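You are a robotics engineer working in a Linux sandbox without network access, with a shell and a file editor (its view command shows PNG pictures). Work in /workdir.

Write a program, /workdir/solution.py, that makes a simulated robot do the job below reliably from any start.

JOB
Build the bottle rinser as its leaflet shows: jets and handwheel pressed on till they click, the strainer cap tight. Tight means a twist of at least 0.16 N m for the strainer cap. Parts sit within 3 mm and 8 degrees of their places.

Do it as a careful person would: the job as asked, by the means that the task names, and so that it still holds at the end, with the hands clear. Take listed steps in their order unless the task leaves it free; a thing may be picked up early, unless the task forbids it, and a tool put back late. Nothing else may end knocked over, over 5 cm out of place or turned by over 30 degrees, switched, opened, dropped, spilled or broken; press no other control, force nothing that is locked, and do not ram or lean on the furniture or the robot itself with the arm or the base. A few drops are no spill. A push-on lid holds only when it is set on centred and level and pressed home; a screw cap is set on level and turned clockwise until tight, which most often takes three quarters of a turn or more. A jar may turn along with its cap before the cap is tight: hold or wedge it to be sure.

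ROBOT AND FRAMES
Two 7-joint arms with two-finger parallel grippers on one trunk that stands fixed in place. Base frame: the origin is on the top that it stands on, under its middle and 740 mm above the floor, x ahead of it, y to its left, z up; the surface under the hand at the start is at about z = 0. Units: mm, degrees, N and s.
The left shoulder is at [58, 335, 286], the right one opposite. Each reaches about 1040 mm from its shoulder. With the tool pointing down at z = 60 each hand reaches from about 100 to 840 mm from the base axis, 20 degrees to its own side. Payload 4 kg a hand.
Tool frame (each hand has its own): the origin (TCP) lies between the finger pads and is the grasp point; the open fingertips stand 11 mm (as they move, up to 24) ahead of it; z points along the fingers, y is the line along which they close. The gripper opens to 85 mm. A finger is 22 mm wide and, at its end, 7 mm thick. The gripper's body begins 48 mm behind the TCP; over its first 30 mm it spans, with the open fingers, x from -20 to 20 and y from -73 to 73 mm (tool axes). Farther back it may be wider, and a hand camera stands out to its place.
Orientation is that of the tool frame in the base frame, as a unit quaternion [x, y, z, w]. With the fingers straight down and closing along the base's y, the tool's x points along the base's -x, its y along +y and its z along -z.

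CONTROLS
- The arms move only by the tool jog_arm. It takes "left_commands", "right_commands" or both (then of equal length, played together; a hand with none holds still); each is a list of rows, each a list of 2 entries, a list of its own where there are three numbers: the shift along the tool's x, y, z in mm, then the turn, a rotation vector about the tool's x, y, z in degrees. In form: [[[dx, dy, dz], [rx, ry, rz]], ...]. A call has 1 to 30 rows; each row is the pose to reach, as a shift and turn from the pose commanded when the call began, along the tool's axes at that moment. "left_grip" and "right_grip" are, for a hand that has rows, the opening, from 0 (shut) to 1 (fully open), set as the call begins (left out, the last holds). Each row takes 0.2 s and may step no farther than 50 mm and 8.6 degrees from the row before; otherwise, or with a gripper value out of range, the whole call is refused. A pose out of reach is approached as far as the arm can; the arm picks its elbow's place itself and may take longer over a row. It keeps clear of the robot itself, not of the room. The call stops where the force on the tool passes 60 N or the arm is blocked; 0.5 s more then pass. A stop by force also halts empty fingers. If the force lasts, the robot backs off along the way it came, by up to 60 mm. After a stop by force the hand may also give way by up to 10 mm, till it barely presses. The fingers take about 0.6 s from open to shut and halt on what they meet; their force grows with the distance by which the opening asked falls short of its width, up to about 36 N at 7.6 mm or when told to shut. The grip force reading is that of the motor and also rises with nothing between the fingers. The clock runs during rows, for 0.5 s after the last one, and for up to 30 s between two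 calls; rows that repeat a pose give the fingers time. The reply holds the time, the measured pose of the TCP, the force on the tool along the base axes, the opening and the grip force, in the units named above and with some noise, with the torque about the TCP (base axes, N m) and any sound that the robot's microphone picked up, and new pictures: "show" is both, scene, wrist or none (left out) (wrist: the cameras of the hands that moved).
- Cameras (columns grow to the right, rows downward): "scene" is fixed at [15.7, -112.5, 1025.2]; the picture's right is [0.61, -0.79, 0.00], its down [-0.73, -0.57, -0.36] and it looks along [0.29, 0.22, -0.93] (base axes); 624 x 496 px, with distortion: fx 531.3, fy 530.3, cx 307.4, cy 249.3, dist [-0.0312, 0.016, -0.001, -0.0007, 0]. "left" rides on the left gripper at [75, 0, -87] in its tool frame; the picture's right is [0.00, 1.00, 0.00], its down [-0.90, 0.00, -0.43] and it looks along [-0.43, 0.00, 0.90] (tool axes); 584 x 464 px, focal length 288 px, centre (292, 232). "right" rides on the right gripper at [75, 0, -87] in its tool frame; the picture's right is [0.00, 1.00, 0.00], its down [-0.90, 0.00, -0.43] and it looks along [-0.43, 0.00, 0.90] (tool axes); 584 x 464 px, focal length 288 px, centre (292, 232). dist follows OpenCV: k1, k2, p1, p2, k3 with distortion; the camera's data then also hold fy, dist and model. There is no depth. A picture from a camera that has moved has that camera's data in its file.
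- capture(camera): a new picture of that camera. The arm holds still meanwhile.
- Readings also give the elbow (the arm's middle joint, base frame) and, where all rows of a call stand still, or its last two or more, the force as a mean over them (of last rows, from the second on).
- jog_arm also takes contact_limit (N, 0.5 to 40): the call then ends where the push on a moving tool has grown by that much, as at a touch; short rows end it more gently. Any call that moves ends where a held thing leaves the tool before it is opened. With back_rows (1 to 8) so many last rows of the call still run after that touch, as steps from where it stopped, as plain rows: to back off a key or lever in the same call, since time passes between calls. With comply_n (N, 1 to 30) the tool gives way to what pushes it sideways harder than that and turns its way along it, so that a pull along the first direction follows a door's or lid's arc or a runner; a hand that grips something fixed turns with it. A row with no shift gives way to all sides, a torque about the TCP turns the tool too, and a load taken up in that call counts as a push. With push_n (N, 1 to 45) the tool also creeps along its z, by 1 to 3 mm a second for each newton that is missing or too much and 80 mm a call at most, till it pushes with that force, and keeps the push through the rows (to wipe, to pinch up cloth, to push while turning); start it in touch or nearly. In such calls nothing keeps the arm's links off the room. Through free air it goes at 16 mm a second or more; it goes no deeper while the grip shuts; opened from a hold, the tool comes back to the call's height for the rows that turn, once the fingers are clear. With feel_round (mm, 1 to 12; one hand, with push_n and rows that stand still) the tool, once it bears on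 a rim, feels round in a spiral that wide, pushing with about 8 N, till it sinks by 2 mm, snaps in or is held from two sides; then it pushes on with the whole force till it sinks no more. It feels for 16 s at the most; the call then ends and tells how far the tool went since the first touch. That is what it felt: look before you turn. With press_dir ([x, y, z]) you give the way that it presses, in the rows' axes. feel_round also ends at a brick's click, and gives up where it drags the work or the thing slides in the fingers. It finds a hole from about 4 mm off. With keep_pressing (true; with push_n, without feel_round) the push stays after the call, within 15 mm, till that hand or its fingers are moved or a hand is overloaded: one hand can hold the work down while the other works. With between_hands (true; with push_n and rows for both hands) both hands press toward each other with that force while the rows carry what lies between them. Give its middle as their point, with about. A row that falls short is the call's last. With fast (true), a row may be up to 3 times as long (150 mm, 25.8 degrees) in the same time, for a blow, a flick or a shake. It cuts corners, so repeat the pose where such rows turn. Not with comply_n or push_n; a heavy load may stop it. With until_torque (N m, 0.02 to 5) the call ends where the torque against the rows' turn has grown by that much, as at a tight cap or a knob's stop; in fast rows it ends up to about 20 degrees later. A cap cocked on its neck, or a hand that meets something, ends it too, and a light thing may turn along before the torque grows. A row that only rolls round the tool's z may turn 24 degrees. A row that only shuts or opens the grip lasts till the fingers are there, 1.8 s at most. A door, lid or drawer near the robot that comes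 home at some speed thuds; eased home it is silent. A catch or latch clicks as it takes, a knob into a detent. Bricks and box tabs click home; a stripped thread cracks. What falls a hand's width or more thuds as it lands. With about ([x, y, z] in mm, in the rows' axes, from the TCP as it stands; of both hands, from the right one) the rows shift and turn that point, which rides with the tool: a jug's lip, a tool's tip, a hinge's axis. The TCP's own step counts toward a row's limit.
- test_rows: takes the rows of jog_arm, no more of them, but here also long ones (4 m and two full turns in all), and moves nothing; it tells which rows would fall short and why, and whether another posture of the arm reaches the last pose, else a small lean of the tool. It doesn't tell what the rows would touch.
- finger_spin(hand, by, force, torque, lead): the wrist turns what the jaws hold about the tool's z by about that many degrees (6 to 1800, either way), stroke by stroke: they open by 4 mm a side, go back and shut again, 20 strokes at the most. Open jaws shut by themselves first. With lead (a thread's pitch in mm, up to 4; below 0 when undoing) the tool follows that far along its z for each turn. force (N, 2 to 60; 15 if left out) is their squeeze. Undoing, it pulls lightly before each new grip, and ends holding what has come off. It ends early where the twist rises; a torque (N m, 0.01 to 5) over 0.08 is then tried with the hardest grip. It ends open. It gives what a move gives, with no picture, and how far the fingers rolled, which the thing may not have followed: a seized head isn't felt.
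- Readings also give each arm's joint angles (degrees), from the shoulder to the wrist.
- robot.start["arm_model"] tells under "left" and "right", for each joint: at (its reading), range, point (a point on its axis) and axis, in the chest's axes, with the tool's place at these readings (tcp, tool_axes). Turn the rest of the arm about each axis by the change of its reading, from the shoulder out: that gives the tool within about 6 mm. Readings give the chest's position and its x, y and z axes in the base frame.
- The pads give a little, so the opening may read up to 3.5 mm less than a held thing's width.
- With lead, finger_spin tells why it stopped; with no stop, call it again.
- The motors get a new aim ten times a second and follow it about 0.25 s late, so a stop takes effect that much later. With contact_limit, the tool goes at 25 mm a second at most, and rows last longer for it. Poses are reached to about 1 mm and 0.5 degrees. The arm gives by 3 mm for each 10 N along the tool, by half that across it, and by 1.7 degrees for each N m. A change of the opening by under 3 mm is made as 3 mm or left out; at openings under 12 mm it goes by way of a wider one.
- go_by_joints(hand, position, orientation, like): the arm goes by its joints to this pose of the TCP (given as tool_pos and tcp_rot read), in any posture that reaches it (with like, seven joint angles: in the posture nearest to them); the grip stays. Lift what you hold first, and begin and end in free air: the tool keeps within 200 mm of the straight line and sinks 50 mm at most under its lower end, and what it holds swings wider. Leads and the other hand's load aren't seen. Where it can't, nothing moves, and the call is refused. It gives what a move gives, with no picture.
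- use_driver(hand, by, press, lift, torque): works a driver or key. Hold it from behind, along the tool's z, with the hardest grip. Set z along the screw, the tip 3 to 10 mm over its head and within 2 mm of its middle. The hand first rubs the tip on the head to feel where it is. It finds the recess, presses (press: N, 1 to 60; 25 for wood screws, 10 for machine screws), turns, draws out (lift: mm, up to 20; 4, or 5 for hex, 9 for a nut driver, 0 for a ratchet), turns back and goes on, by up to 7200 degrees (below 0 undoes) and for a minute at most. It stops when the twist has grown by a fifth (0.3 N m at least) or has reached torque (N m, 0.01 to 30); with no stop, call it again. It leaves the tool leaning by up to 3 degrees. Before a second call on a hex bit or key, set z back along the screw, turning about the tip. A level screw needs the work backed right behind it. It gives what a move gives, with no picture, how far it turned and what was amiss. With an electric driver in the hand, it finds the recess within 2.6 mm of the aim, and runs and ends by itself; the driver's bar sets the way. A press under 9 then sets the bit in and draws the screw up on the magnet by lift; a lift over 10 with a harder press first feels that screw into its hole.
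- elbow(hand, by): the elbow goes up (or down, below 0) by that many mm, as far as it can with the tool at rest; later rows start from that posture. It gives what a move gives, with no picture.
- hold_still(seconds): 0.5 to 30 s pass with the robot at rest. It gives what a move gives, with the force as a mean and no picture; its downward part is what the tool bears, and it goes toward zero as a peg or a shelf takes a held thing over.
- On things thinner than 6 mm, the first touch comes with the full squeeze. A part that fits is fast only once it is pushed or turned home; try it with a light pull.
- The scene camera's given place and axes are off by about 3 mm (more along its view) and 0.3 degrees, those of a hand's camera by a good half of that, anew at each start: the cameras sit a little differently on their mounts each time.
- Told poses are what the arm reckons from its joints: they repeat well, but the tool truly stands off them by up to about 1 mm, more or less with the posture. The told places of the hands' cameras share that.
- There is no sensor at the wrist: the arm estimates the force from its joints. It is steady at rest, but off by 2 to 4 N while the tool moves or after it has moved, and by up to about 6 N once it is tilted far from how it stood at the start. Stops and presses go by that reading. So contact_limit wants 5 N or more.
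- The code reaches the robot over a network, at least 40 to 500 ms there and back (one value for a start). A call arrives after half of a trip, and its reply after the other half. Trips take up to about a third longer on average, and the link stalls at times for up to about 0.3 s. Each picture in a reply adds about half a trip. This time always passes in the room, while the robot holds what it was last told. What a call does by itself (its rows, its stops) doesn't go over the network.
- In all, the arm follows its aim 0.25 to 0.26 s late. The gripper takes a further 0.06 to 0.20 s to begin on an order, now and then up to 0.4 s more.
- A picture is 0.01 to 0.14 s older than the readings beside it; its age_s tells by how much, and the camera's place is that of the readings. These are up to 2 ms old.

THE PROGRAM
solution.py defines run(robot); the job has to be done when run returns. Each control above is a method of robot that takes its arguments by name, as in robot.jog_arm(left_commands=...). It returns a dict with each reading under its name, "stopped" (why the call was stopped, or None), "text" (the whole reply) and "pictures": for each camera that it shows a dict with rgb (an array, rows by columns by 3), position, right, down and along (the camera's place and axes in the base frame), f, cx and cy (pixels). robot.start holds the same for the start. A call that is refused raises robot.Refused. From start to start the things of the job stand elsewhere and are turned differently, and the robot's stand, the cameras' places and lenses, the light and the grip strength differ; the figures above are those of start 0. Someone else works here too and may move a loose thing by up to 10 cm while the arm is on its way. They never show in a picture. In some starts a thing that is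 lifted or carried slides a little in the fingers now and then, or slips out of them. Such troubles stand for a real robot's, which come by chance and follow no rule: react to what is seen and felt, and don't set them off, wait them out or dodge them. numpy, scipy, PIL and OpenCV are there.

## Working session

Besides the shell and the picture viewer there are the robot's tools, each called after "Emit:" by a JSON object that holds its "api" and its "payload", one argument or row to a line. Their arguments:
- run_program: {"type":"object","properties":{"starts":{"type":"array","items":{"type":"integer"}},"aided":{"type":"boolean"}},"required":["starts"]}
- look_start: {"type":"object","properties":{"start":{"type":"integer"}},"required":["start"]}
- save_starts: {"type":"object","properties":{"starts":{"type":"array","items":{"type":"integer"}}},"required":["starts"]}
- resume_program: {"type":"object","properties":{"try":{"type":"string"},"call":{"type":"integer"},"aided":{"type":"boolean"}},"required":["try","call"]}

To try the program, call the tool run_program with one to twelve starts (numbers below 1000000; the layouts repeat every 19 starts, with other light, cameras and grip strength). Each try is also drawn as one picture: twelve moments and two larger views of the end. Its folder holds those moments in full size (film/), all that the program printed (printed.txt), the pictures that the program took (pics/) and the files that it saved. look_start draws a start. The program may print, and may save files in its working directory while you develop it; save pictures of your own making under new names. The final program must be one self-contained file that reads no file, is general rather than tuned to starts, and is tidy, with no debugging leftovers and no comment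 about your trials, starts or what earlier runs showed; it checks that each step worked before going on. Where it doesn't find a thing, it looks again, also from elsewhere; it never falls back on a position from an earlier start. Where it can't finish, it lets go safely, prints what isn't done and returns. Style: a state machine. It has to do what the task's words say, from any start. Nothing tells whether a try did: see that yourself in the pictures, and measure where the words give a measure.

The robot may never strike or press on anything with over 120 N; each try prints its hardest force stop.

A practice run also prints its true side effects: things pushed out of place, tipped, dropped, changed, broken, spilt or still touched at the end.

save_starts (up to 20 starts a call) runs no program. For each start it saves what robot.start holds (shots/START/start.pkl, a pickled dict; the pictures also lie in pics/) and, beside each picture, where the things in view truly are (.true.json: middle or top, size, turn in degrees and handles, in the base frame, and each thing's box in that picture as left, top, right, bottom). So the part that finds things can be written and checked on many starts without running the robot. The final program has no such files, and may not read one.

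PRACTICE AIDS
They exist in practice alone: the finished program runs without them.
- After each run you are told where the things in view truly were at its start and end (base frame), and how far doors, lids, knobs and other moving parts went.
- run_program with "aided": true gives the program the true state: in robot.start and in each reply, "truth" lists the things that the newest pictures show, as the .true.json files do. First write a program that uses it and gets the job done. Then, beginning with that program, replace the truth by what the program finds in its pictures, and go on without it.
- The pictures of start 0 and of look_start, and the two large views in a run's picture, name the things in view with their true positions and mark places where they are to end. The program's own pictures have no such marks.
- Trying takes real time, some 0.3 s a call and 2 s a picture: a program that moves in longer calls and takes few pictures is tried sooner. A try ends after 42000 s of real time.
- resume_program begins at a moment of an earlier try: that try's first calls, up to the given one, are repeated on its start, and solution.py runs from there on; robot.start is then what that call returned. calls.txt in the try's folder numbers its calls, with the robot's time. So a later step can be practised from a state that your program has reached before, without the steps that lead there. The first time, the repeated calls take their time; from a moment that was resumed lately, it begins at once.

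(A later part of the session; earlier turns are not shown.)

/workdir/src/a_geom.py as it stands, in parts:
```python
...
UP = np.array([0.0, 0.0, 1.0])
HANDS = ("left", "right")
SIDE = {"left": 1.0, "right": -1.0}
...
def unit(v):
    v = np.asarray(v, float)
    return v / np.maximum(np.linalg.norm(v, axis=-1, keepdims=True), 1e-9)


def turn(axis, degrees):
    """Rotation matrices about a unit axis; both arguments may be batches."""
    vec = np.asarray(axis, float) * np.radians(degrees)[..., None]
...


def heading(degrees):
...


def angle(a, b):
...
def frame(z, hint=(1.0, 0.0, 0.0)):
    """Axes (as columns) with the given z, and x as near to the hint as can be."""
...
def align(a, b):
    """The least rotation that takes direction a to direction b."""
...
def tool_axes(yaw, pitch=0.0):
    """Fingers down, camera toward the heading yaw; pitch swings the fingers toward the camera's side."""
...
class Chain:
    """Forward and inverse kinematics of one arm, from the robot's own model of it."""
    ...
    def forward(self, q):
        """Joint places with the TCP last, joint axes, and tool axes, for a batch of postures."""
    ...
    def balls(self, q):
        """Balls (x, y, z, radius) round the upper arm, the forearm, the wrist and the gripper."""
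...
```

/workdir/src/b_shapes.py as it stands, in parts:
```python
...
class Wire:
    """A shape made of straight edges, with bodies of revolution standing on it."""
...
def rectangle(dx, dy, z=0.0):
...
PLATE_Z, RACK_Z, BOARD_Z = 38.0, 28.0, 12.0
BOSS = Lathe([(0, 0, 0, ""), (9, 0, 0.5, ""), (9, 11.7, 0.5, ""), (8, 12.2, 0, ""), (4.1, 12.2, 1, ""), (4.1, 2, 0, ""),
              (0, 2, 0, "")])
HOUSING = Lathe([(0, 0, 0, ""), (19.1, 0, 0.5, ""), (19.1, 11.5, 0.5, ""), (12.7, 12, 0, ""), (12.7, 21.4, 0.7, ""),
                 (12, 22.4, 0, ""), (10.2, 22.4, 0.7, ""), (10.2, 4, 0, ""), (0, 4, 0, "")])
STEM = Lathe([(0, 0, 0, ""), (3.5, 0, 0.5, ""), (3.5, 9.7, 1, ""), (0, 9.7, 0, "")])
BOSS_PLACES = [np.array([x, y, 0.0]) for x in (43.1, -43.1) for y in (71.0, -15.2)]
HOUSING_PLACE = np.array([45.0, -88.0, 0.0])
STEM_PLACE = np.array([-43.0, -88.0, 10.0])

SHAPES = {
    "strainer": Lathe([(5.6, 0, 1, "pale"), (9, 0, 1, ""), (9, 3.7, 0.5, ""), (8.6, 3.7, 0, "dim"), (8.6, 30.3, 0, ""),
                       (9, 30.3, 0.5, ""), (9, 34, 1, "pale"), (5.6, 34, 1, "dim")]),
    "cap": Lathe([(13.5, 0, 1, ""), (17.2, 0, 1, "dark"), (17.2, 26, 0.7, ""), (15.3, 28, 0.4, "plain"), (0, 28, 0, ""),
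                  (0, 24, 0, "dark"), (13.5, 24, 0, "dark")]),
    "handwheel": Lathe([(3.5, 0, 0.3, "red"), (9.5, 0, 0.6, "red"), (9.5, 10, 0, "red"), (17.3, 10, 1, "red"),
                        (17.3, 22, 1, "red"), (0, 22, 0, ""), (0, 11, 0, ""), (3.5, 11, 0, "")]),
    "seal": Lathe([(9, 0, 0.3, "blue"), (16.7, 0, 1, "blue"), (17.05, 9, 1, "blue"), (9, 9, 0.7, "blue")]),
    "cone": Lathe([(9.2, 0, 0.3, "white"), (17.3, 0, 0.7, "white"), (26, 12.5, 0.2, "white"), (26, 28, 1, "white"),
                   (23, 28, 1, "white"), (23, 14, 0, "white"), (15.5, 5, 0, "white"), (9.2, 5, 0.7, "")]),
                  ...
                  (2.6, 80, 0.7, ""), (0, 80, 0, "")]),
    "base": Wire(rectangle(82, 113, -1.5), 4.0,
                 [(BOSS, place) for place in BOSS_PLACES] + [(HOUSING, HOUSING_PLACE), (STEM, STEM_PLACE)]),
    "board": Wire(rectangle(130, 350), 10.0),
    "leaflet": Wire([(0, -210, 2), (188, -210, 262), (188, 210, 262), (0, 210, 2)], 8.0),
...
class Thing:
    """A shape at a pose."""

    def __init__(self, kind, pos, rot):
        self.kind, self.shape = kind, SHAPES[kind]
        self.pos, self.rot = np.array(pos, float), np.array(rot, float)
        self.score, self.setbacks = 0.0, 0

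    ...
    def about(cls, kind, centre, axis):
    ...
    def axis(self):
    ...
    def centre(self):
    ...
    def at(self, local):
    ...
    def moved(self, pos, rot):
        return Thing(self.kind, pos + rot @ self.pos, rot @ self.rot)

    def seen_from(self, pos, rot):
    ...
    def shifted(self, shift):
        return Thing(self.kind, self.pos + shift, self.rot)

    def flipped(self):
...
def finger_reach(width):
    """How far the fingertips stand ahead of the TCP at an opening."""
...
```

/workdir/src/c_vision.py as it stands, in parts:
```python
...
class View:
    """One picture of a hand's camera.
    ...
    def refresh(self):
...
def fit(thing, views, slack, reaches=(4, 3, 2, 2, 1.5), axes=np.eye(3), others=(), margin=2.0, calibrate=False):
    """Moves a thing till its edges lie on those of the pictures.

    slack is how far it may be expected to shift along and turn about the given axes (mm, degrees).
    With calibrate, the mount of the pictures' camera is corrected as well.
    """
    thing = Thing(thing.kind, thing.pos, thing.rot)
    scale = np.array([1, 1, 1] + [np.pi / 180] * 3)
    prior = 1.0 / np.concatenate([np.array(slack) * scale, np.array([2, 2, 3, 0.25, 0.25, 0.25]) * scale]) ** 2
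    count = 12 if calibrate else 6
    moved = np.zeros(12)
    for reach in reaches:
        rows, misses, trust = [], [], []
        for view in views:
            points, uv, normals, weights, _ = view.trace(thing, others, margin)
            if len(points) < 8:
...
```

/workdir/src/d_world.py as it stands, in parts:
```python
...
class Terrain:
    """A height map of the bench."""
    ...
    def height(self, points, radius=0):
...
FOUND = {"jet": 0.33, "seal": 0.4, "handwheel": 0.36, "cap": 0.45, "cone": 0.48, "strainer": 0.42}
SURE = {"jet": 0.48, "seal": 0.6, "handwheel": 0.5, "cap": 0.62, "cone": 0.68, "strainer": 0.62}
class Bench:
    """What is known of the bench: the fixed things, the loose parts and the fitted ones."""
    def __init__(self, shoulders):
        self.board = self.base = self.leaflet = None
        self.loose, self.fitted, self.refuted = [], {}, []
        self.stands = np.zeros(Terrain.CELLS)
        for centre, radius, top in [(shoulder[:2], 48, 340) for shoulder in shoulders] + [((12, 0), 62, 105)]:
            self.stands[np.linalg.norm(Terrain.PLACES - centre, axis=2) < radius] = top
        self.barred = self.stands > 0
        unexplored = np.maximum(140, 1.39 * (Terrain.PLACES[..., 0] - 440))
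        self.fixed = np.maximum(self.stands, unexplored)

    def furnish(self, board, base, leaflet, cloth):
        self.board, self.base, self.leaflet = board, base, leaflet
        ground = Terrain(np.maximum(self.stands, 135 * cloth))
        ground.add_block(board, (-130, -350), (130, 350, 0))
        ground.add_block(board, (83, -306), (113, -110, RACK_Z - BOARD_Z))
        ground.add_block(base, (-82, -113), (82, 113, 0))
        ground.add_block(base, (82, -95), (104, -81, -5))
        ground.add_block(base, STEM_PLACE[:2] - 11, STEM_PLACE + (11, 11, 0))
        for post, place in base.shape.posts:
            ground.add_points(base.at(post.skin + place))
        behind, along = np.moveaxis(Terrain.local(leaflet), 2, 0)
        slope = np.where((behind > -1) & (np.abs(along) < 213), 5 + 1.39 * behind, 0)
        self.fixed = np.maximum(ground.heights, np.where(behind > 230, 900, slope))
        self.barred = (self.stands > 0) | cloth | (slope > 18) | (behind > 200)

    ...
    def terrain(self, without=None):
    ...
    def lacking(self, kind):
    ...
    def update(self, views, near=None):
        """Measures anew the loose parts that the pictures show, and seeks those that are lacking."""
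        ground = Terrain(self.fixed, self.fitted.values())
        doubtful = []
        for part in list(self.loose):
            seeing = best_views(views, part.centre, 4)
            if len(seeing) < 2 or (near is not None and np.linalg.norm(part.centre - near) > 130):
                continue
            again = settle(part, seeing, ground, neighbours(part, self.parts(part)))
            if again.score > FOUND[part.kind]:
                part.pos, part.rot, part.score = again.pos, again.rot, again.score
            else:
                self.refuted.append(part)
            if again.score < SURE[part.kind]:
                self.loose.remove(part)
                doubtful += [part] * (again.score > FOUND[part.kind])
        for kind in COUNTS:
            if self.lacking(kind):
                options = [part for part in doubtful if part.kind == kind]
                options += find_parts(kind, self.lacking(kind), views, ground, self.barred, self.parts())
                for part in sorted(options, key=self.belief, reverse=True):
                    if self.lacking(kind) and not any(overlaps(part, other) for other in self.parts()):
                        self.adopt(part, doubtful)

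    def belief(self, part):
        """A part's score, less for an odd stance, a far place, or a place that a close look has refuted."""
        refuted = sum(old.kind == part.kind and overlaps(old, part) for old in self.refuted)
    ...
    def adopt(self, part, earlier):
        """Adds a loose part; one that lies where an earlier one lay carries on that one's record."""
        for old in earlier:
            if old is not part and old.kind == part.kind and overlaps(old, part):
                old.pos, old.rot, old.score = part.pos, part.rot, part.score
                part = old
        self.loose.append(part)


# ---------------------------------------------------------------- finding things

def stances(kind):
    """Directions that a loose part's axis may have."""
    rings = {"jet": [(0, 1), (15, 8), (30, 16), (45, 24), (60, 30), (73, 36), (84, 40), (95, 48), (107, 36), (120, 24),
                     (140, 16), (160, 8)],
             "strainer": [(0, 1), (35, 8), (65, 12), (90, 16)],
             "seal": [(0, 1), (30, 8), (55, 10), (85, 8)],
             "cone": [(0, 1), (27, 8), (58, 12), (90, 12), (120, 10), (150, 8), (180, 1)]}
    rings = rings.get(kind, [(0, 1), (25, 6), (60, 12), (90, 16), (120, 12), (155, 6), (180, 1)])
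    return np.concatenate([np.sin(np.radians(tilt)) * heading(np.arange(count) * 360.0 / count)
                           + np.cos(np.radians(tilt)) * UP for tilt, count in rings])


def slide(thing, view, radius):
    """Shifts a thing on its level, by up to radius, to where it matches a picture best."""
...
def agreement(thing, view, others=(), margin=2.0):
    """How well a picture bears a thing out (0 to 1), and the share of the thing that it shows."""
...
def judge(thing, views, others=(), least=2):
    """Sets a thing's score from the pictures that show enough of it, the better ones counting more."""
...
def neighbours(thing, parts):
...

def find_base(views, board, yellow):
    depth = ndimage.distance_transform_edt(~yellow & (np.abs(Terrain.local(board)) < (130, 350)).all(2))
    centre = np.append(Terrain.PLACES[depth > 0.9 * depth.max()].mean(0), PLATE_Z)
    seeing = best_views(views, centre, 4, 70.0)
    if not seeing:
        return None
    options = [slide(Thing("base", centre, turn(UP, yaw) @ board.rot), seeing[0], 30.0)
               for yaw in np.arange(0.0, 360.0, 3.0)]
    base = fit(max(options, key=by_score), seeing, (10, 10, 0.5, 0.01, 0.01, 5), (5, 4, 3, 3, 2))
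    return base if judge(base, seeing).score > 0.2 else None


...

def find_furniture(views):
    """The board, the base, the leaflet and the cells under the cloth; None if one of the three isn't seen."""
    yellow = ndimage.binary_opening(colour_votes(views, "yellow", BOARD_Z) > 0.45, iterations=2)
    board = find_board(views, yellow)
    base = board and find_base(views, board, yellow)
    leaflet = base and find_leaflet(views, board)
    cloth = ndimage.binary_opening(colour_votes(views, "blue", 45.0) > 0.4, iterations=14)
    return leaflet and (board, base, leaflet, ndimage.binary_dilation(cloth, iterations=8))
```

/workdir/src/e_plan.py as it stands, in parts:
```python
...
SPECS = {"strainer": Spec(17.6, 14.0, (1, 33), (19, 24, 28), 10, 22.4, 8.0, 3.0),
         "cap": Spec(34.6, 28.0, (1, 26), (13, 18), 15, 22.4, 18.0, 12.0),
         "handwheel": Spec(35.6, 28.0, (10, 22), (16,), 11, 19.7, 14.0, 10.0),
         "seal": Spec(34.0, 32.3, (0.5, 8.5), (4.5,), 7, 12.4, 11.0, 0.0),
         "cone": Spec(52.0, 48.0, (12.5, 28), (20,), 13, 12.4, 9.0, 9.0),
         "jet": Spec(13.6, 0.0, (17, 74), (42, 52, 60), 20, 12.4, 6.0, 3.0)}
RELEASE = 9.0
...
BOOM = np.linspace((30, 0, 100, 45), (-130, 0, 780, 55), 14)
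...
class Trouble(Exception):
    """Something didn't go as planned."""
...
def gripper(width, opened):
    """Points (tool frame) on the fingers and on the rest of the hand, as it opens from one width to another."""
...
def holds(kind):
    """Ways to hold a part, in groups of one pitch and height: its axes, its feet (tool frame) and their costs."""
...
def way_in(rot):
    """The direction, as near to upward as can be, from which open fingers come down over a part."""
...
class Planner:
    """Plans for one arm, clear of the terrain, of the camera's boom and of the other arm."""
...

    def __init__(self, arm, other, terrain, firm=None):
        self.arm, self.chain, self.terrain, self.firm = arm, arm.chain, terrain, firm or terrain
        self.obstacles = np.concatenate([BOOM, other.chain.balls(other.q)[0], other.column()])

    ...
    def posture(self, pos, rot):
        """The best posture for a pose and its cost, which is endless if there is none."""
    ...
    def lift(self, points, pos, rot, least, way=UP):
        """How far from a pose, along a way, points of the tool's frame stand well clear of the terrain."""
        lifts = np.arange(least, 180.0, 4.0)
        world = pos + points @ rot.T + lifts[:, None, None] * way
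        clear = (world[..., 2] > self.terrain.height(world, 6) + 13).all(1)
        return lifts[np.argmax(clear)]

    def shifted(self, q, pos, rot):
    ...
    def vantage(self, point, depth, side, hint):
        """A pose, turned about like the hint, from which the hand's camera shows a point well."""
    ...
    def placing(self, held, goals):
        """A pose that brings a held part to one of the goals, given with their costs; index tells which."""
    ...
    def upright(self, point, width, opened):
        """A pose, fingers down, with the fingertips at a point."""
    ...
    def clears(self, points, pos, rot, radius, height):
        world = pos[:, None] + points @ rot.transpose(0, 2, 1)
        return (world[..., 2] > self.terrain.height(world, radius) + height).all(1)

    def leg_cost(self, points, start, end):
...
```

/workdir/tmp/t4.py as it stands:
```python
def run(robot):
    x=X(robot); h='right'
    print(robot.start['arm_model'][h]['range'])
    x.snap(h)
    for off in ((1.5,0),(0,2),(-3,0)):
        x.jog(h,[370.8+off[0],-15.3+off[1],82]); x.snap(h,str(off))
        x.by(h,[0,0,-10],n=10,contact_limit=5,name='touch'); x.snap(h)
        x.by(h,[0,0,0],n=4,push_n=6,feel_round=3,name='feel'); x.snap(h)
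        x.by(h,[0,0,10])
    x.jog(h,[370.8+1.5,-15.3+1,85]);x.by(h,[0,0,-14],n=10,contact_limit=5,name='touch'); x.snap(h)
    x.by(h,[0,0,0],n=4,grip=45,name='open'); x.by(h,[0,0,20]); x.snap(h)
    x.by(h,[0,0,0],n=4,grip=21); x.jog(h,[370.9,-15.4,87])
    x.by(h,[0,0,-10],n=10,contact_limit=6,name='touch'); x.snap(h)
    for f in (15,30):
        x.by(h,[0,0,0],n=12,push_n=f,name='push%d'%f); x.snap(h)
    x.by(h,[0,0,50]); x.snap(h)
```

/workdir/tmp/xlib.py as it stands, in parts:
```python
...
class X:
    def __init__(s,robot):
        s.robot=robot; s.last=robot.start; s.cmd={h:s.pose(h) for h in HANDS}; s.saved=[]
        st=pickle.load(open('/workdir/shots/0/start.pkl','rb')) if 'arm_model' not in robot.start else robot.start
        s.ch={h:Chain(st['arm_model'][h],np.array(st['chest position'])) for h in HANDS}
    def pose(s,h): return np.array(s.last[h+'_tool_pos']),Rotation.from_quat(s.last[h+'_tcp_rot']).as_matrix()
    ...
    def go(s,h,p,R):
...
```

```bash
cd /workdir && python3 - <<'E'
import re
p='src/b_shapes.py'; s=open(p).read()
s=s.replace('''STEM_PLACE = np.array([-43.0, -88.0, 10.0])

SHAPES''','''STEM_PLACE = np.array([-43.0, -88.0, 10.0])


def base_shape(fitted=()):
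    """The base with parts (shape, place) fitted on it; each stands in for what it covers."""
    bare = [(BOSS, place) for place in BOSS_PLACES] + [(HOUSING, HOUSING_PLACE), (STEM, STEM_PLACE)]
    posts = {tuple(place[:2]): (shape, place) for shape, place in [*bare, *fitted]}
    return Wire(rectangle(82, 113, -1.5), 4.0, list(posts.values()))


SHAPES''')
s=s.replace('''    "base": Wire(rectangle(82, 113, -1.5), 4.0,
                 [(BOSS, place) for place in BOSS_PLACES] + [(HOUSING, HOUSING_PLACE), (STEM, STEM_PLACE)]),
''','''    "base": base_shape(),
''')
s=s.replace('''    def __init__(self, kind, pos, rot):
        self.kind, self.shape = kind, SHAPES[kind]
''','''    def __init__(self, kind, pos, rot, shape=None):
        self.kind, self.shape = kind, shape or SHAPES[kind]
''')
s=s.replace("return Thing(self.kind, pos + rot @ self.pos, rot @ self.rot)","return Thing(self.kind, pos + rot @ self.pos, rot @ self.rot, self.shape)")
s=s.replace("return Thing(self.kind, self.pos + shift, self.rot)","return Thing(self.kind, self.pos + shift, self.rot, self.shape)")
open(p,'w').write(s)
p='src/c_vision.py'; s=open(p).read()
s=s.replace("    thing = Thing(thing.kind, thing.pos, thing.rot)\n","    thing = thing.shifted(0.0)\n")
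open(p,'w').write(s)

p='src/d_world.py'; s=open(p).read()
s=s.replace('''        self.fixed = np.maximum(self.stands, unexplored)
''','''        self.fixed = np.maximum(self.stands, unexplored)
        # The level below which a part may lie that hasn't been seen.
        self.unseen = 100.0
''')
s=s.replace('''        for post, place in base.shape.posts:
''','''        for post, place in SHAPES["base"].posts:
''')
s=s.replace('''                        self.adopt(part, doubtful)

''','''                        self.adopt(part, doubtful)
        self.unseen = 42.0

''')
s=s.replace('''        self.loose.append(part)


''','''        self.loose.append(part)

    def free_spots(self, near, side):
        """Two roomy places, on the board or beside it, where a hand can put a part down."""
        heights = self.terrain().heights
        x, y = np.moveaxis(Terrain.PLACES, 2, 0)
        room = sum(ndimage.distance_transform_edt((np.abs(heights - level) < 1) & ~self.barred) for level in (0, BOARD_Z))
        merit = np.minimum(room * Terrain.CELL, 75) - 0.06 * np.hypot(x - near[0], y - near[1])
        merit[(x < 170) | (x > 470) | (side * y < -40) | (side * y > 440) | (np.hypot(x - 60, side * y - 335) < 190)] = -99
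        spots = []
        for _ in range(2):
            cell = np.unravel_index(merit.argmax(), merit.shape)
            spots.append(np.append(Terrain.PLACES[cell], heights[cell]))
            merit[np.hypot(x - x[cell], y - y[cell]) < 70] = -99
        return spots


''',1)
s=s.replace("def find_base(views, board, yellow):","def find_base(views, board, yellow, shape):")
s=s.replace('''Thing("base", centre, turn(UP, yaw) @ board.rot)''','''Thing("base", centre, turn(UP, yaw) @ board.rot, shape)''')
s=s.replace("def find_furniture(views):","def find_furniture(views, base_shape):").replace("find_base(views, board, yellow)\n","find_base(views, board, yellow, base_shape)\n")
s=s.replace("def find_furniture(views, base_shape):","def find_furniture(views, assembly):").replace("find_base(views, board, yellow, base_shape)","find_base(views, board, yellow, assembly)")
s+='''

def held_pose(held, view):
    """Fits a held part (tool frame) to a picture; it may have slid and swung between the pads."""
    pos, rot = view.tool_pos, view.tool_rot
    down = unit(-rot[2] * (1, 0, 1))
    across = np.cross(down, (0.0, 1.0, 0.0))
    pads = np.array([0.0, 0.0, finger_reach(SPECS[held.kind].width) - 8.0])
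    options = []
    for swing in (0, -8, 8, -17, 17, -28, 28):
        spin = turn((0.0, 1.0, 0.0), swing)
        for drop in (0, -2.5, 2.5, 5, 8, 11):
            for aside in (0, -2.5, 2.5):
                option = held.moved(pads - spin @ pads + drop * down + aside * across, spin).moved(pos, rot)
                option.score = agreement(option, view, margin=1.0)[0] - 0.004 * (abs(swing) + abs(drop) + abs(aside))
                options.append(option)
    options = options[:1] + sorted(options[1:], key=by_score, reverse=True)[:4]
    depth = 0.15 if held.kind == "seal" else 1.5
    options = [judge(fit(option, [view], (2.5, 0.5, depth, 1.5, 6, 1.5), (5, 4, 3, 2, 2, 1.5), rot, margin=1.0), [view], least=1)
               for option in options]
    best = max(options, key=by_score)
    best = options[0] if options[0].score > 0.85 * best.score else best
    found = best.seen_from(pos, rot)
    found.score = best.score
    return found


def seated_pose(home, rise, views, others):
    """Fits a part that was left on its seat, up to rise over its home and maybe askew."""
    options = [home.shifted(level * UP) for level in np.arange(0.0, rise + 3.0, 3.0)]
    options += [Thing.about(home.kind, home.centre + (rise - 3) * UP + 3 * way, unit(UP + 0.3 * way))
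                for way in heading(np.arange(0.0, 360.0, 60.0))]
    options = sorted((judge(option, views, others) for option in options), key=by_score, reverse=True)[:4]
    return max((judge(fit(option, views, (3, 3, 3, 8, 8, 8), (4, 3, 3, 2, 2, 1.5), others=others), views, others)
                for option in options), key=by_score)
'''
open(p,'w').write(s)

p='src/e_plan.py'; s=open(p).read()
s=s.replace('''    def __init__(self, arm, other, terrain, firm=None):
        self.arm, self.chain, self.terrain, self.firm = arm, arm.chain, terrain, firm or terrain
''','''    def __init__(self, arm, other, terrain, floor, firm=None):
        """The hand travels above the level floor. firm is what it must not touch, if less than the whole terrain."""
        self.arm, self.chain, self.terrain, self.floor, self.firm = arm, arm.chain, terrain, floor, firm or terrain
''')
s=s.replace('''        world = pos + points @ rot.T + lifts[:, None, None] * way
        clear = (world[..., 2] > self.terrain.height(world, 6) + 13).all(1)
        return lifts[np.argmax(clear)]
''','''        return lifts[np.argmax(self.clears(points, pos + lifts[:, None] * way, rot[None], 6, 13))]
''')
s=s.replace('''        return (world[..., 2] > self.terrain.height(world, radius) + height).all(1)
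''','''        return (world[..., 2] > np.maximum(self.terrain.height(world, radius), self.floor) + height).all(1)
''')
open(p,'w').write(s)
E
cat > src/f_task.py <<'E'


# ---------------------------------------------------------------- moving

class Arm:
    """One arm with its gripper and its camera."""

    STILL = [[0.0, 0.0, 0.0], [0.0, 0.0, 0.0]]

    def __init__(self, robot, name):
        self.robot, self.name, self.side = robot, name, SIDE[name]
        self.chain = Chain(robot.start["arm_model"][name], np.array(robot.start["chest position"], float))
        self.rest = np.array([330.0, 430.0 * self.side, 300.0])
        self.mount, self.calibrated = np.zeros(6), False
        self.read(robot.start)

    def read(self, reply):
        self.pos = np.array(reply[f"{self.name}_tool_pos"], float)
        self.rot = Rotation.from_quat(reply[f"{self.name}_tcp_rot"]).as_matrix()
        self.q = np.array(reply[f"{self.name}_joint angles"], float)
        self.width = reply[f"{self.name}_gripper_width"]
        return reply

    def column(self):
        return np.linspace((*self.chain.shoulder[:2], 40, 55), (*self.chain.shoulder[:2], 340, 55), 7)

    def look(self, other):
        picture = self.robot.capture(camera=self.name)["pictures"][self.name]
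        body = np.concatenate([BOOM, self.column(), other.column(), other.chain.balls(other.q)[0]])
        return View(picture, self.mount, self.pos, self.rot, self.width, body)

    def jog(self, rows, **options):
        return self.read(self.robot.jog_arm(**{f"{self.name}_commands": rows}, **options))

    def glide(self, pos, rot=None, stride=12.0, **options):
        """Goes straight to a pose, by at most stride a row; tells whether nothing stopped it."""
        shift = (pos - self.pos) @ self.rot
        twist = np.zeros(3) if rot is None else np.degrees(Rotation.from_matrix(self.rot.T @ rot).as_rotvec())
        count = min(30, int(max(np.linalg.norm(shift) / stride, np.linalg.norm(twist) / 4)) + 1)
        shares = np.arange(1, count + 1) / count
        return not self.jog([[(share * shift).tolist(), (share * twist).tolist()] for share in shares], **options)["stopped"]

    def swing(self, pos, rot, q):
        reply = self.read(self.robot.go_by_joints(hand=self.name, position=pos.tolist(), like=q.tolist(),
                                                  orientation=Rotation.from_matrix(rot).as_quat().tolist()))
        if reply["stopped"]:
            raise Trouble(reply["stopped"])

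    def grip(self, opening):
        self.jog([self.STILL], **{f"{self.name}_grip": float(np.clip(opening / 85.0, 0, 1))})

    def push(self, force, **options):
        """Presses straight down; tells whether something clicked."""
        reply = self.jog([self.STILL] * 8, push_n=force, press_dir=(-UP @ self.rot).tolist(), **options)
        return re.search(r"heard:.*(snap|click)", reply["text"]) is not None

    def screw(self):
        """Turns a cap clockwise; tells whether it came tight."""
        reply = self.read(self.robot.finger_spin(hand=self.name, by=900, force=15, torque=0.26, lead=2.5))
        return "rose to the torque asked for" in reply["text"]


# ---------------------------------------------------------------- the job

LEAFLET = ([("strainer", HOUSING_PLACE), ("cap", HOUSING_PLACE), ("handwheel", STEM_PLACE)]
           + [(kind, place) for kind in ("seal", "cone", "jet") for place in BOSS_PLACES])
CLICKING = ("handwheel", "jet")
REVERSIBLE = ("seal", "strainer")
STATIONS = ((390, 470), (230, 370), (390, 260), (200, 170), (390, 60), (220, 0))
# The opening of the fingers, and the forces in turn, with which a part is pressed home.
PRESSES = {"strainer": (0.0, (8,)), "handwheel": (0.0, (30, 38, 45)), "seal": (23.0, (32,)), "cone": (41.0, (8,)),
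           "jet": (0.0, (30, 38, 45))}

State = enum.Enum("State", "SURVEY CHOOSE SEARCH INSPECT PICK CARRY INSERT SET_DOWN EXAMINE SECURE RECOVER FINISH DONE")


class Step:
    """One part to be fitted at one place of the base."""

    def __init__(self, kind, place):
        self.kind, self.place, self.spec = kind, place[:2], SPECS[kind]
        self.tries = self.presses = self.searches = 0
        self.fastened = self.done = False

    def seat(self, base, level):
        return Thing(self.kind, base.at((*self.place, level)), np.eye(3))

    def miss(self, base, part):
        """How far a part's foot is off this seat's axis, and its level over the plate."""
        local = (part.pos - base.pos) @ base.rot
        return np.linalg.norm(local[:2] - self.place), local[2]


class Job:
    """The state machine. Each state's method does its work and returns the next state."""

    def __init__(self, robot):
        self.robot = robot
        self.arms = {name: Arm(robot, name) for name in HANDS}
        self.arm = self.arms["left"]
        self.bench = Bench([arm.chain.shoulder for arm in self.arms.values()])
        self.steps = [Step(kind, place) for kind, place in LEAFLET]
        self.step = self.part = self.held = self.lost = self.base = None
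        self.surveys = self.troubles = 0

    def run(self):
        state = State.SURVEY
        while state is not State.DONE:
            try:
                state = getattr(self, state.name.lower())()
            except (Trouble, self.robot.Refused) as trouble:
                print(f"{state.name.lower()}: {trouble}")
                self.troubles += 1
                state = State.DONE if state is State.FINISH else State.RECOVER if self.troubles < 60 else State.FINISH
        missing = [step.kind for step in self.steps if not step.done]
        print("not fitted: " + ", ".join(missing) if missing else "the rinser is built")

    # ------------------------------------------------------------ shared moves

    @property
    def other(self):
        return self.arms["left" if self.arm.name == "right" else "right"]

    def planner(self, without=None, firm=None):
        return Planner(self.arm, self.other, self.bench.terrain(without), self.bench.unseen, firm)

    def body(self):
        """Points (tool frame) on the hand and on what it holds."""
        width = int(self.arm.width)
        load = [self.held.at(self.held.shape.skin[::9])] if self.held else []
        return np.concatenate([*gripper(width, width), *load])

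    def look(self):
        return self.arm.look(self.other)

    def travel(self, pos, rot, q):
        planner, banned = self.planner(), []
        while q is not None and len(banned) < 5:
            route = planner.route(self.body(), q, banned)
            if route is None:
                break
            places, _, axes = self.arm.chain.forward(route)
            places[-1, 7], axes[-1] = pos, rot
            for leg in range(1, len(route)):
                try:
                    self.arm.swing(places[leg, 7], axes[leg], route[leg])
                except self.robot.Refused:
                    banned.append(route[leg - 1:leg + 1])
                    break
            else:
                return
        raise Trouble("no free way to the pose")

    def hover(self, pos, rot, q, least, way=UP):
        """Travels to where the hand stands clear over a pose."""
        planner = self.planner()
        above = pos + way * planner.lift(self.body(), pos, rot, least, way)
        self.travel(above, rot, planner.shifted(q, above, rot))

    def rise(self, least=20.0):
        """Draws the hand up, clear of everything; tells whether nothing stopped it."""
        arm = self.arm
        way = UP if self.held else way_in(arm.rot)
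        return arm.glide(arm.pos + way * self.planner().lift(self.body(), arm.pos, arm.rot, least, way), stride=8.0)

    def park(self):
        arm = self.arm
        if np.linalg.norm(arm.pos - arm.rest) > 10:
            rot = tool_axes(90.0 * arm.side)
            self.travel(arm.rest, rot, self.planner().posture(arm.rest, rot)[0])

    def use(self, name):
        """Takes one arm into use, with the other out of its way."""
        self.arm = self.arms[name]
        self.arm = self.other
        self.park()
        self.arm = self.other

    def glances(self, aims, depth, hint=None):
        """Pictures of points (each with its offset from the picture's middle), as far as they can be had."""
        views = []
        for point, side in aims:
            pose = self.planner().vantage(point, depth, side, self.arm.rot if hint is None else hint)
            if pose:
                self.travel(pose.pos, pose.rot, pose.q)
                views.append(self.look())
        return views

    def close_look(self, point):
        """Two near pictures of a point, from either side."""
        side = np.copysign(40.0, (point - self.arm.pos) @ self.arm.rot[:, 1])
        for depth in (95.0, 150.0):
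            views = self.glances([(point, side), (point, -side)], depth)
            if len(views) == 2:
                return views
        raise Trouble("no place to look from")

    def assembly(self):
        """The shape of the base as far as it is built."""
        return base_shape([(SHAPES[step.kind], np.append(step.place, step.spec.home)) for step in self.steps
                           if step.done and step.kind not in ("strainer", "jet")])

    def calibrate(self):
        """Corrects the place of the hand's camera by pictures of the base, and returns them."""
        arm, views = self.arm, []
        for yaw, pitch in ((0, 0), (90, 0), (150, -20), (30, -30), (-70, 0)):
            rot = tool_axes(yaw * arm.side, pitch)
            pos = self.base.pos - rot @ (30.0, 0.0, 120.0)
            pose = self.planner().choose(pos[None], rot[None], np.zeros(1), gripper(85, 85))
            if pose:
                self.travel(pose.pos, pose.rot, pose.q)
                views.append(self.look())
        self.base = fit(self.base, views, (20, 20, 3, 0.05, 0.05, 5), (6, 6, 4, 4, 3, 3, 2, 2, 2, 2), calibrate=True)
        arm.calibrated = True
        return views

    def locate_base(self, views, others):
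        """Measures the base anew; tells whether it still stands where it stood."""
        base = Thing("base", self.base.pos, self.base.rot, self.assembly())
        others = [*others, *(part for part in self.bench.fitted.values() if part.kind == "jet")]
        base = fit(base, views, (3, 3, 1.5, 0.15, 0.15, 1), (5, 4, 3, 2, 2, 1.5), others=others)
        base.score = np.mean([agreement(base, view, others)[0] for view in views])
        if base.score < 0.2 or np.linalg.norm(base.pos - self.bench.base.pos) > 6:
            return False
        self.base = base
        return True

    def check_hold(self):
        """Measures how the held part sits in the fingers, and returns the picture."""
        view = self.look()
        held = held_pose(self.held, view)
        if not self.gripping() or held.score < 0.5 * FOUND[held.kind]:
            self.held, self.lost = None, self.arm.pos * (1, 1, 0)
            raise Trouble(f"the {held.kind} isn't in the fingers")
        self.held = held
        return view

    def gripping(self):
        spec = SPECS[self.held.kind]
        return self.held.kind == "seal" or self.arm.width > spec.shut + 1.5

    def load(self):
        """The held part, in the base frame."""
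        return self.held.moved(self.arm.pos, self.arm.rot)

    def bring(self, goal, **options):
        """Moves the held part straight to a goal, turning it as little as can be."""
        rot = align(self.load().axis, goal.axis) @ self.arm.rot
        return self.arm.glide(goal.pos - rot @ self.held.pos, rot, **options)

    def release(self):
        """Opens the fingers, and returns the part as it was left."""
        part, self.held = self.load(), None
        self.arm.grip(max(self.arm.width, SPECS[part.kind].width) + RELEASE)
        return part

    def resting_places(self, kind, axes):
        """Goals on free spots for a part with one of the axes, which are given with their costs."""
        skin = SHAPES[kind].skin - SHAPES[kind].middle
        return [(Thing.about(kind, spot + (lift - (skin @ frame(axis)[2]).min()) * UP, axis), cost + 0.4 * lift)
                for spot in self.bench.free_spots(self.arm.pos, self.arm.side) for axis, cost in axes for lift in (0.5, 8)]

    def restaging(self, kind):
        """Goals from which a part can be taken anew: standing if it can stand, or else lying."""
        lying = [(unit(way - 0.085 * UP * (kind == "jet")), 5.0) for way in heading(np.arange(0.0, 360.0, 60.0))]
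        return self.resting_places(kind, lying + [(UP, 0.0)] * (kind != "jet"))

    def plan_grasp(self):
        part, step = self.part, self.step
        random = np.random.default_rng(part.setbacks)
        firm = Terrain(self.bench.fixed, self.bench.fitted.values()) if part.setbacks >= 4 else None
        planner = self.planner(part, firm)
        ends = [part] + [part.flipped()] * (part.kind in REVERSIBLE and part.axis[2] < 0.7)

        def best(goals, direct):
            grasps = [planner.grasp(end, goals, direct, lambda: random.uniform(0, min(part.setbacks, 3))) for end in ends]
            return min(filter(None, grasps), key=lambda grasp: grasp.cost, default=None)

        return best([(step.seat(self.base, step.spec.entered), 0.0)], True) or best(self.restaging(part.kind), False)

    # ------------------------------------------------------------ states

    def survey(self):
        """Looks over the whole bench with both hands' cameras."""
        if self.surveys == 6:
            return State.FINISH
        shift = min(self.surveys, 1) * 55.0 * heading(137.5 * self.surveys)
        self.surveys += 1
        views = []
        for name in HANDS:
            self.use(name)
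            side = self.arm.side
            self.arm.grip(85.0)
            views += self.glances([((x, side * y, 0.0) + shift, 0.0) for x, y in STATIONS], 215.0, tool_axes(90.0 * side))
        furniture = find_furniture(views, self.assembly())
        if not furniture:
            return State.SURVEY
        self.bench.furnish(*furniture)
        self.base = self.bench.base
        for name in reversed(HANDS):
            if not self.arms[name].calibrated:
                self.use(name)
                views += self.calibrate()
        for view in views:
            view.refresh()
        self.bench.furnish(furniture[0], self.base, *furniture[2:])
        self.bench.fitted = {step: step.seat(self.base, step.spec.home) for step in self.bench.fitted}
        self.bench.update(views)
        self.lost = None
        return State.CHOOSE

    def choose(self):
        """Picks the next step of the leaflet, a part for it and the arm to do it."""
        waiting = [step for step in self.steps if not step.done]
        if not waiting or waiting[0].tries >= 25:
            return State.FINISH
        if self.lost is not None:
            return State.SEARCH
        if self.step in waiting and self.step in self.bench.fitted:
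            return State.EXAMINE
        kind = waiting[0].kind
        parts = [part for part in self.bench.loose if part.kind == kind]
        if not parts:
            return State.SURVEY
        waiting[0].tries += 1
        self.part = min(parts, key=lambda part: (part.setbacks, part.score < SURE[kind], -part.centre[2]))
        swap = self.part.setbacks % 3 == 2 and abs(self.part.centre[1]) < 260
        self.use("left" if (self.part.centre[1] > 0) != swap else "right")
        self.step = max((step for step in waiting if step.kind == kind),
                        key=lambda step: np.linalg.norm(step.seat(self.base, 0).pos - self.arm.chain.shoulder))
        return State.INSPECT

    def search(self):
        """Looks round the place where a part went missing."""
        point, self.lost = self.lost * (1, 1, 0), None
        self.bench.update(self.glances([(point + 70.0 * way, 0.0) for way in heading(np.arange(45.0, 360.0, 90.0))], 190.0))
        return State.CHOOSE

    def inspect(self):
        """Measures the chosen part and its neighbours from near."""
        part = self.part
        part.setbacks += 1
        self.bench.update(self.close_look(part.centre), part.centre)
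        part.setbacks -= 1
        if part in self.bench.loose:
            return State.PICK
        if self.bench.lacking(part.kind):
            self.lost = part.centre
        return State.CHOOSE

    def pick(self):
        arm, part, spec = self.arm, self.part, self.step.spec
        grasp = self.plan_grasp()
        part.setbacks += 1
        if not grasp:
            raise Trouble(f"no grasp for the {part.kind}")
        arm.grip(grasp.opening)
        self.hover(grasp.pos, grasp.rot, grasp.q, 30.0, way_in(grasp.rot))
        view, others = self.look(), neighbours(part, self.bench.parts(part))
        again = fit(part, [view], (2, 2, 0.2, 1, 1, 1), others=others)
        score, share = agreement(again, view, others)
        shift = again.centre - part.centre
        if share > 0.3 and (score < 0.6 * FOUND[part.kind] or np.linalg.norm(shift) > 3.5):
            raise Trouble(f"the {part.kind} isn't where it was")
        goal = grasp.pos + 0.5 * shift * (share > 0.3)
        if not arm.glide(goal + 8.0 * way_in(grasp.rot), grasp.rot, stride=5.0, contact_limit=9):
            raise Trouble("the fingers met something")
        if not arm.glide(goal, grasp.rot, stride=2.0, contact_limit=7) and np.linalg.norm(arm.pos - goal) > 2.5:
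            raise Trouble("the fingers met something")
        arm.grip(spec.shut)
        held = grasp.part.shifted(goal - grasp.pos).seen_from(arm.pos, arm.rot)
        self.held = Thing.about(part.kind, held.centre * (1, 0, 1), unit(held.axis * (1, 0, 1)))
        if not self.gripping() or arm.width > spec.width + 3.5:
            self.release()
            raise Trouble(f"the fingers didn't close on the {part.kind} alone")
        if not arm.glide(arm.pos + 12.0 * (part.axis if part.axis[2] > 0.97 else UP), stride=4.0, contact_limit=20):
            self.release()
            raise Trouble(f"the {part.kind} didn't come along")
        self.bench.loose.remove(part)
        self.rise()
        self.check_hold()
        return State.CARRY if grasp.direct else State.SET_DOWN

    def carry(self):
        """Takes the held part over its seat."""
        step = self.step
        place = self.planner().placing(self.held, [(step.seat(self.base, step.spec.entered), 0.0)])
        if not place:
            return State.SET_DOWN
        self.hover(place.pos, place.rot, place.q, step.spec.mouth - step.spec.entered + 36.0)
        return State.INSERT

    def insert(self):
        """Lines the held part up with its seat, sets it on and lets go."""
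        arm, step, spec = self.arm, self.step, self.step.spec
        for _ in range(3):
            view = self.check_hold()
            if not self.locate_base([view], [self.load()]):
                self.lost = self.base.pos
                self.bench.base = None
                return State.SET_DOWN
            if angle(self.load().axis, UP) > 10:
                step.tries += 1
                return State.CARRY if step.tries < 20 else State.SET_DOWN
            clear = 37.0 if step.kind == "cap" else spec.mouth
            self.bring(step.seat(self.base, clear + 12.0), stride=5.0, contact_limit=9)
            self.check_hold()
            self.bring(step.seat(self.base, clear + 4.0), stride=3.0, contact_limit=7)
            self.bring(step.seat(self.base, spec.entered - 1.0), stride=1.6, contact_limit=6)
            clicked = False
            if step.kind in CLICKING:
                clicked = arm.push(18, feel_round=3) or arm.push(28) or arm.push(36)
            elif step.kind != "seal" and step.miss(self.base, self.load())[1] > spec.entered + 1.2:
                arm.push(9, feel_round=3)
            if not clicked:
                self.check_hold()
            offset, level = step.miss(self.base, self.load())
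            if clicked or offset < 2.5 and (level < (spec.mouth + spec.entered) / 2 or step.kind == "seal"):
                step.fastened, step.presses = clicked, 0
                self.bench.fitted[step] = step.seat(self.base, level)
                self.release()
                self.rise()
                return State.EXAMINE
            self.rise(36.0)
        return State.SET_DOWN

    def set_down(self):
        """Puts the held part on a free spot, to be taken anew."""
        goals = self.restaging(self.held.kind) + self.resting_places(self.held.kind, [(self.load().axis, 12.0)])
        place = self.planner().placing(self.held, goals)
        if not place:
            raise Trouble("no place to put the part down")
        self.hover(place.pos, place.rot, place.q, 20.0)
        self.check_hold()
        self.arm.glide(place.pos + 8.0 * UP, stride=5.0, contact_limit=8)
        self.arm.glide(place.pos - 4.0 * UP, stride=2.0, contact_limit=6)
        self.put_back(self.release())
        self.rise()
        return State.CHOOSE

    def put_back(self, part):
        part.score, part.setbacks = SURE[part.kind], self.part.setbacks
        self.bench.loose.append(part)

    def examine(self):
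        """Sees how the part sits on its seat."""
        step, spec, bench = self.step, self.step.spec, self.bench
        left = bench.fitted[step]
        views = self.close_look(left.centre)
        if not self.locate_base(views, [left]):
            return State.SURVEY
        del bench.fitted[step]
        part = seated_pose(step.seat(self.base, spec.home), spec.mouth - spec.home, views, [bench.terrain()])
        offset, level = step.miss(self.base, part)
        seen = part.score > 0.6 * FOUND[step.kind]
        home = level < spec.home + 1.8
        leeway = 1.3 if step.kind == "seal" and level > spec.mouth - 4 else 2.5
        if not seen:
            self.lost = left.centre
            return State.CHOOSE
        if not step.fastened and (offset > leeway or angle(part.axis, UP) > 7 or step.presses >= 3 and not home):
            self.put_back(part)
            return State.CHOOSE
        bench.fitted[step] = step.seat(self.base, max(level, spec.home))
        needs_fastening = step.kind in (*CLICKING, "cap") and not step.fastened and step.presses < 2
        if (needs_fastening or not home) and step.presses < 3:
            return State.SECURE
        step.done = True
        return State.CHOOSE

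    def secure(self):
        """Screws the cap tight, or presses another part home with the fingertips."""
        arm, step, spec = self.arm, self.step, self.step.spec
        part = self.bench.fitted[step]
        step.presses += 1
        planner = self.planner(part)
        if step.kind == "cap":
            opening = spec.width + 12.0
            pose = planner.upright(part.at((0, 0, 11)), spec.width, opening)
        else:
            opening = PRESSES[step.kind][0]
            pose = planner.upright(step.seat(self.base, spec.home).at((0, 0, part.shape.height)), opening, opening)
        if not pose:
            raise Trouble(f"no way to get at the {step.kind}")
        arm.grip(opening)
        self.hover(pose.pos, pose.rot, pose.q, 36.0)
        self.locate_base([self.look()], [part])
        goal = np.append(step.seat(self.base, 0.0).pos[:2], pose.pos[2])
        above = step.miss(self.base, part)[1] - spec.home
        arm.glide(goal + (above + 6.0) * UP, pose.rot, stride=5.0, contact_limit=9)
        if step.kind == "cap":
            if arm.glide(goal, pose.rot, stride=3.0, contact_limit=7):
                step.fastened = any(arm.screw() for _ in range(3))
        else:
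            arm.glide(goal - UP, pose.rot, stride=2.0, contact_limit=6)
            step.fastened |= any(arm.push(force) for force in PRESSES[step.kind][1]) and step.kind in CLICKING
        self.rise()
        return State.EXAMINE

    def recover(self):
        """Gets the hand clear after a trouble, and takes stock of what it holds."""
        self.rise()
        if self.held:
            self.check_hold()
            return State.SET_DOWN
        return State.CHOOSE if self.bench.base else State.SURVEY

    def finish(self):
        """Lets go of whatever is held, and takes both arms out of the way."""
        if self.held:
            self.arm.glide(self.arm.pos * (1, 1, 0), stride=4.0, contact_limit=6)
            self.release()
            self.rise()
        self.park()
        self.use(self.arm.name)
        return State.DONE


def run(robot):
    Job(robot).run()
E
cat > tmp/p1.py <<'E'
from dev import *
class R:
    class Refused(Exception): pass
def mkjob(st):
    r=R(); r.start=pickle.load(open(f'shots/{st}/start.pkl','rb')); return Job(r)
def teleport(arm,pos,rot,q): arm.pos,arm.rot,arm.q=pos,rot,q
for st in (7,16,1):
    J=mkjob(st)
    V,T,M=load(f'runs/005_start{st}/data.pkl')
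    F=find_furniture([v for v in V if v.name=='survey'],J.assembly()); del V
    nlegs=[0]
    for a in J.arms.values():
        a.swing=lambda pos,rot,q,a=a:(teleport(a,pos,rot,q),nlegs.__setitem__(0,nlegs[0]+1))
        a.look=lambda o:None
    t0=time.time()
    for name in HANDS:
        J.use(name); s=J.arm.side
        for x,y in STATIONS:
            n=nlegs[0]
            v=J.glances([(np.array((x,s*y,0.)),0.)],215.,tool_axes(90*s))
            print(name,x,y,len(v),nlegs[0]-n,J.arm.pos.round(),J.arm.rot[:,2].round(1),J.arm.q.round()) if st==7 else None
    print('survey',nlegs,time.time()-t0)
    J.bench.furnish(*F); J.base=J.bench.base; J.bench.unseen=42
    J.bench.loose=[Thing(*p) for p in pickle.load(open(f'tmp/bench{st}.pkl','rb'))]
    while True:
        s=J.choose()
        if s!=State.INSPECT: print(s); break
        t0=time.time(); n=nlegs[0]; a=J.arm
        try:
            J.close_look(J.part.centre); t1=time.time()
            g=J.plan_grasp(); t2=time.time()
            if not g: raise Trouble('nograsp')
            a.width=g.opening; J.hover(g.pos,g.rot,g.q,30,way_in(g.rot)); lift=a.pos[2]-g.pos[2]
            J.held=g.part.seen_from(g.pos,g.rot); a.width=SPECS[J.part.kind].width
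            J.bench.loose.remove(J.part)
            teleport(a,a.pos+30*UP,a.rot,J.planner().shifted(a.q,a.pos+30*UP,a.rot))
            r=J.carry()
            print(a.name[0],J.part.kind,J.part.centre.round(),'tilt %d'%angle(J.part.axis,UP),'cost %.1f'%g.cost,g.direct,'open',g.opening,'lean %d'%angle(g.rot[:,2],-UP),'held',J.held.pos.round(1),'pitch %d'%angle(J.held.axis,-UP),'lift %d'%lift,r.name,'legs',nlegs[0]-n,'t %.1f %.1f %.1f'%(t1-t0,t2-t1,time.time()-t2))
        except Trouble as e:
            print('TROUBLE',J.part.kind,J.part.centre.round(),e)
            if J.part in J.bench.loose: J.bench.loose.remove(J.part)
        J.held=None; J.step.done=True; J.bench.fitted[J.step]=J.step.seat(J.base,J.step.spec.home)
        teleport(a,a.pos+50*UP,a.rot,J.planner().shifted(a.q,a.pos+50*UP,a.rot))
E
python3 - < tmp/p1.py
```

```text
left 390 470 1 1 [390. 429. 212.] [ 0.   0.3 -1. ] [ -3.  11.   0. 116.  19.  54. -98.]
left 230 370 1 1 [230. 329. 212.] [ 0.   0.3 -1. ] [ -19.  -10.  -36.  135.   10.   58. -113.]
left 390 260 1 1 [390. 219. 212.] [ 0.   0.3 -1. ] [   8.   19.  -28.  107.   23.   67. -137.]
left 200 170 1 1 [200. 129. 212.] [ 0.   0.3 -1. ] [  63.    9.    0.  119.    7.   66. -157.]
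left 390 60 1 1 [390.  19. 212.] [ 0.   0.3 -1. ] [  50.   32.    0.   82.   10.   77. -143.]
left 220 0 1 1 [220. -41. 212.] [ 0.   0.3 -1. ] [  83.   29.   19.   90.   -3.   77. -154.]
right 390 470 1 1 [ 390. -429.  212.] [-0.  -0.3 -1. ] [ -4.  11.   0. 116.  19.  54. -98.]
right 230 370 1 1 [ 230. -329.  212.] [-0.  -0.3 -1. ] [ -19.  -10.  -36.  135.   10.   58. -113.]
right 390 260 1 1 [ 390. -219.  212.] [-0.  -0.3 -1. ] [   8.   19.  -28.  107.   23.   67. -137.]
right 200 170 1 1 [ 200. -129.  212.] [-0.  -0.3 -1. ] [  63.    9.    0.  119.    7.   66. -157.]
right 390 60 1 1 [390. -19. 212.] [-0.  -0.3 -1. ] [  50.   32.    0.   82.   10.   77. -143.]
right 220 0 1 1 [220.  41. 212.] [-0.  -0.3 -1. ] [  83.   29.   19.   90.   -3.   76. -154.]
survey [14] 2.344005584716797Traceback (most recent call last):
  File "<stdin>", line 31, in <module>
  File "/workdir/src/f_task.py", line 273, in plan_grasp
    ends = [part] + [part.flipped()] * (part.kind in REVERSIBLE and part.axis[2] < 0.7)
                    ~~~~~~~~~~~~~~~~~^~~~~~~~~~~~~~~~~~~~~~~~~~~~~~~~~~~~~~~~~~~~~~~~~~
TypeError: can't multiply sequence by non-int of type 'numpy.bool'
```

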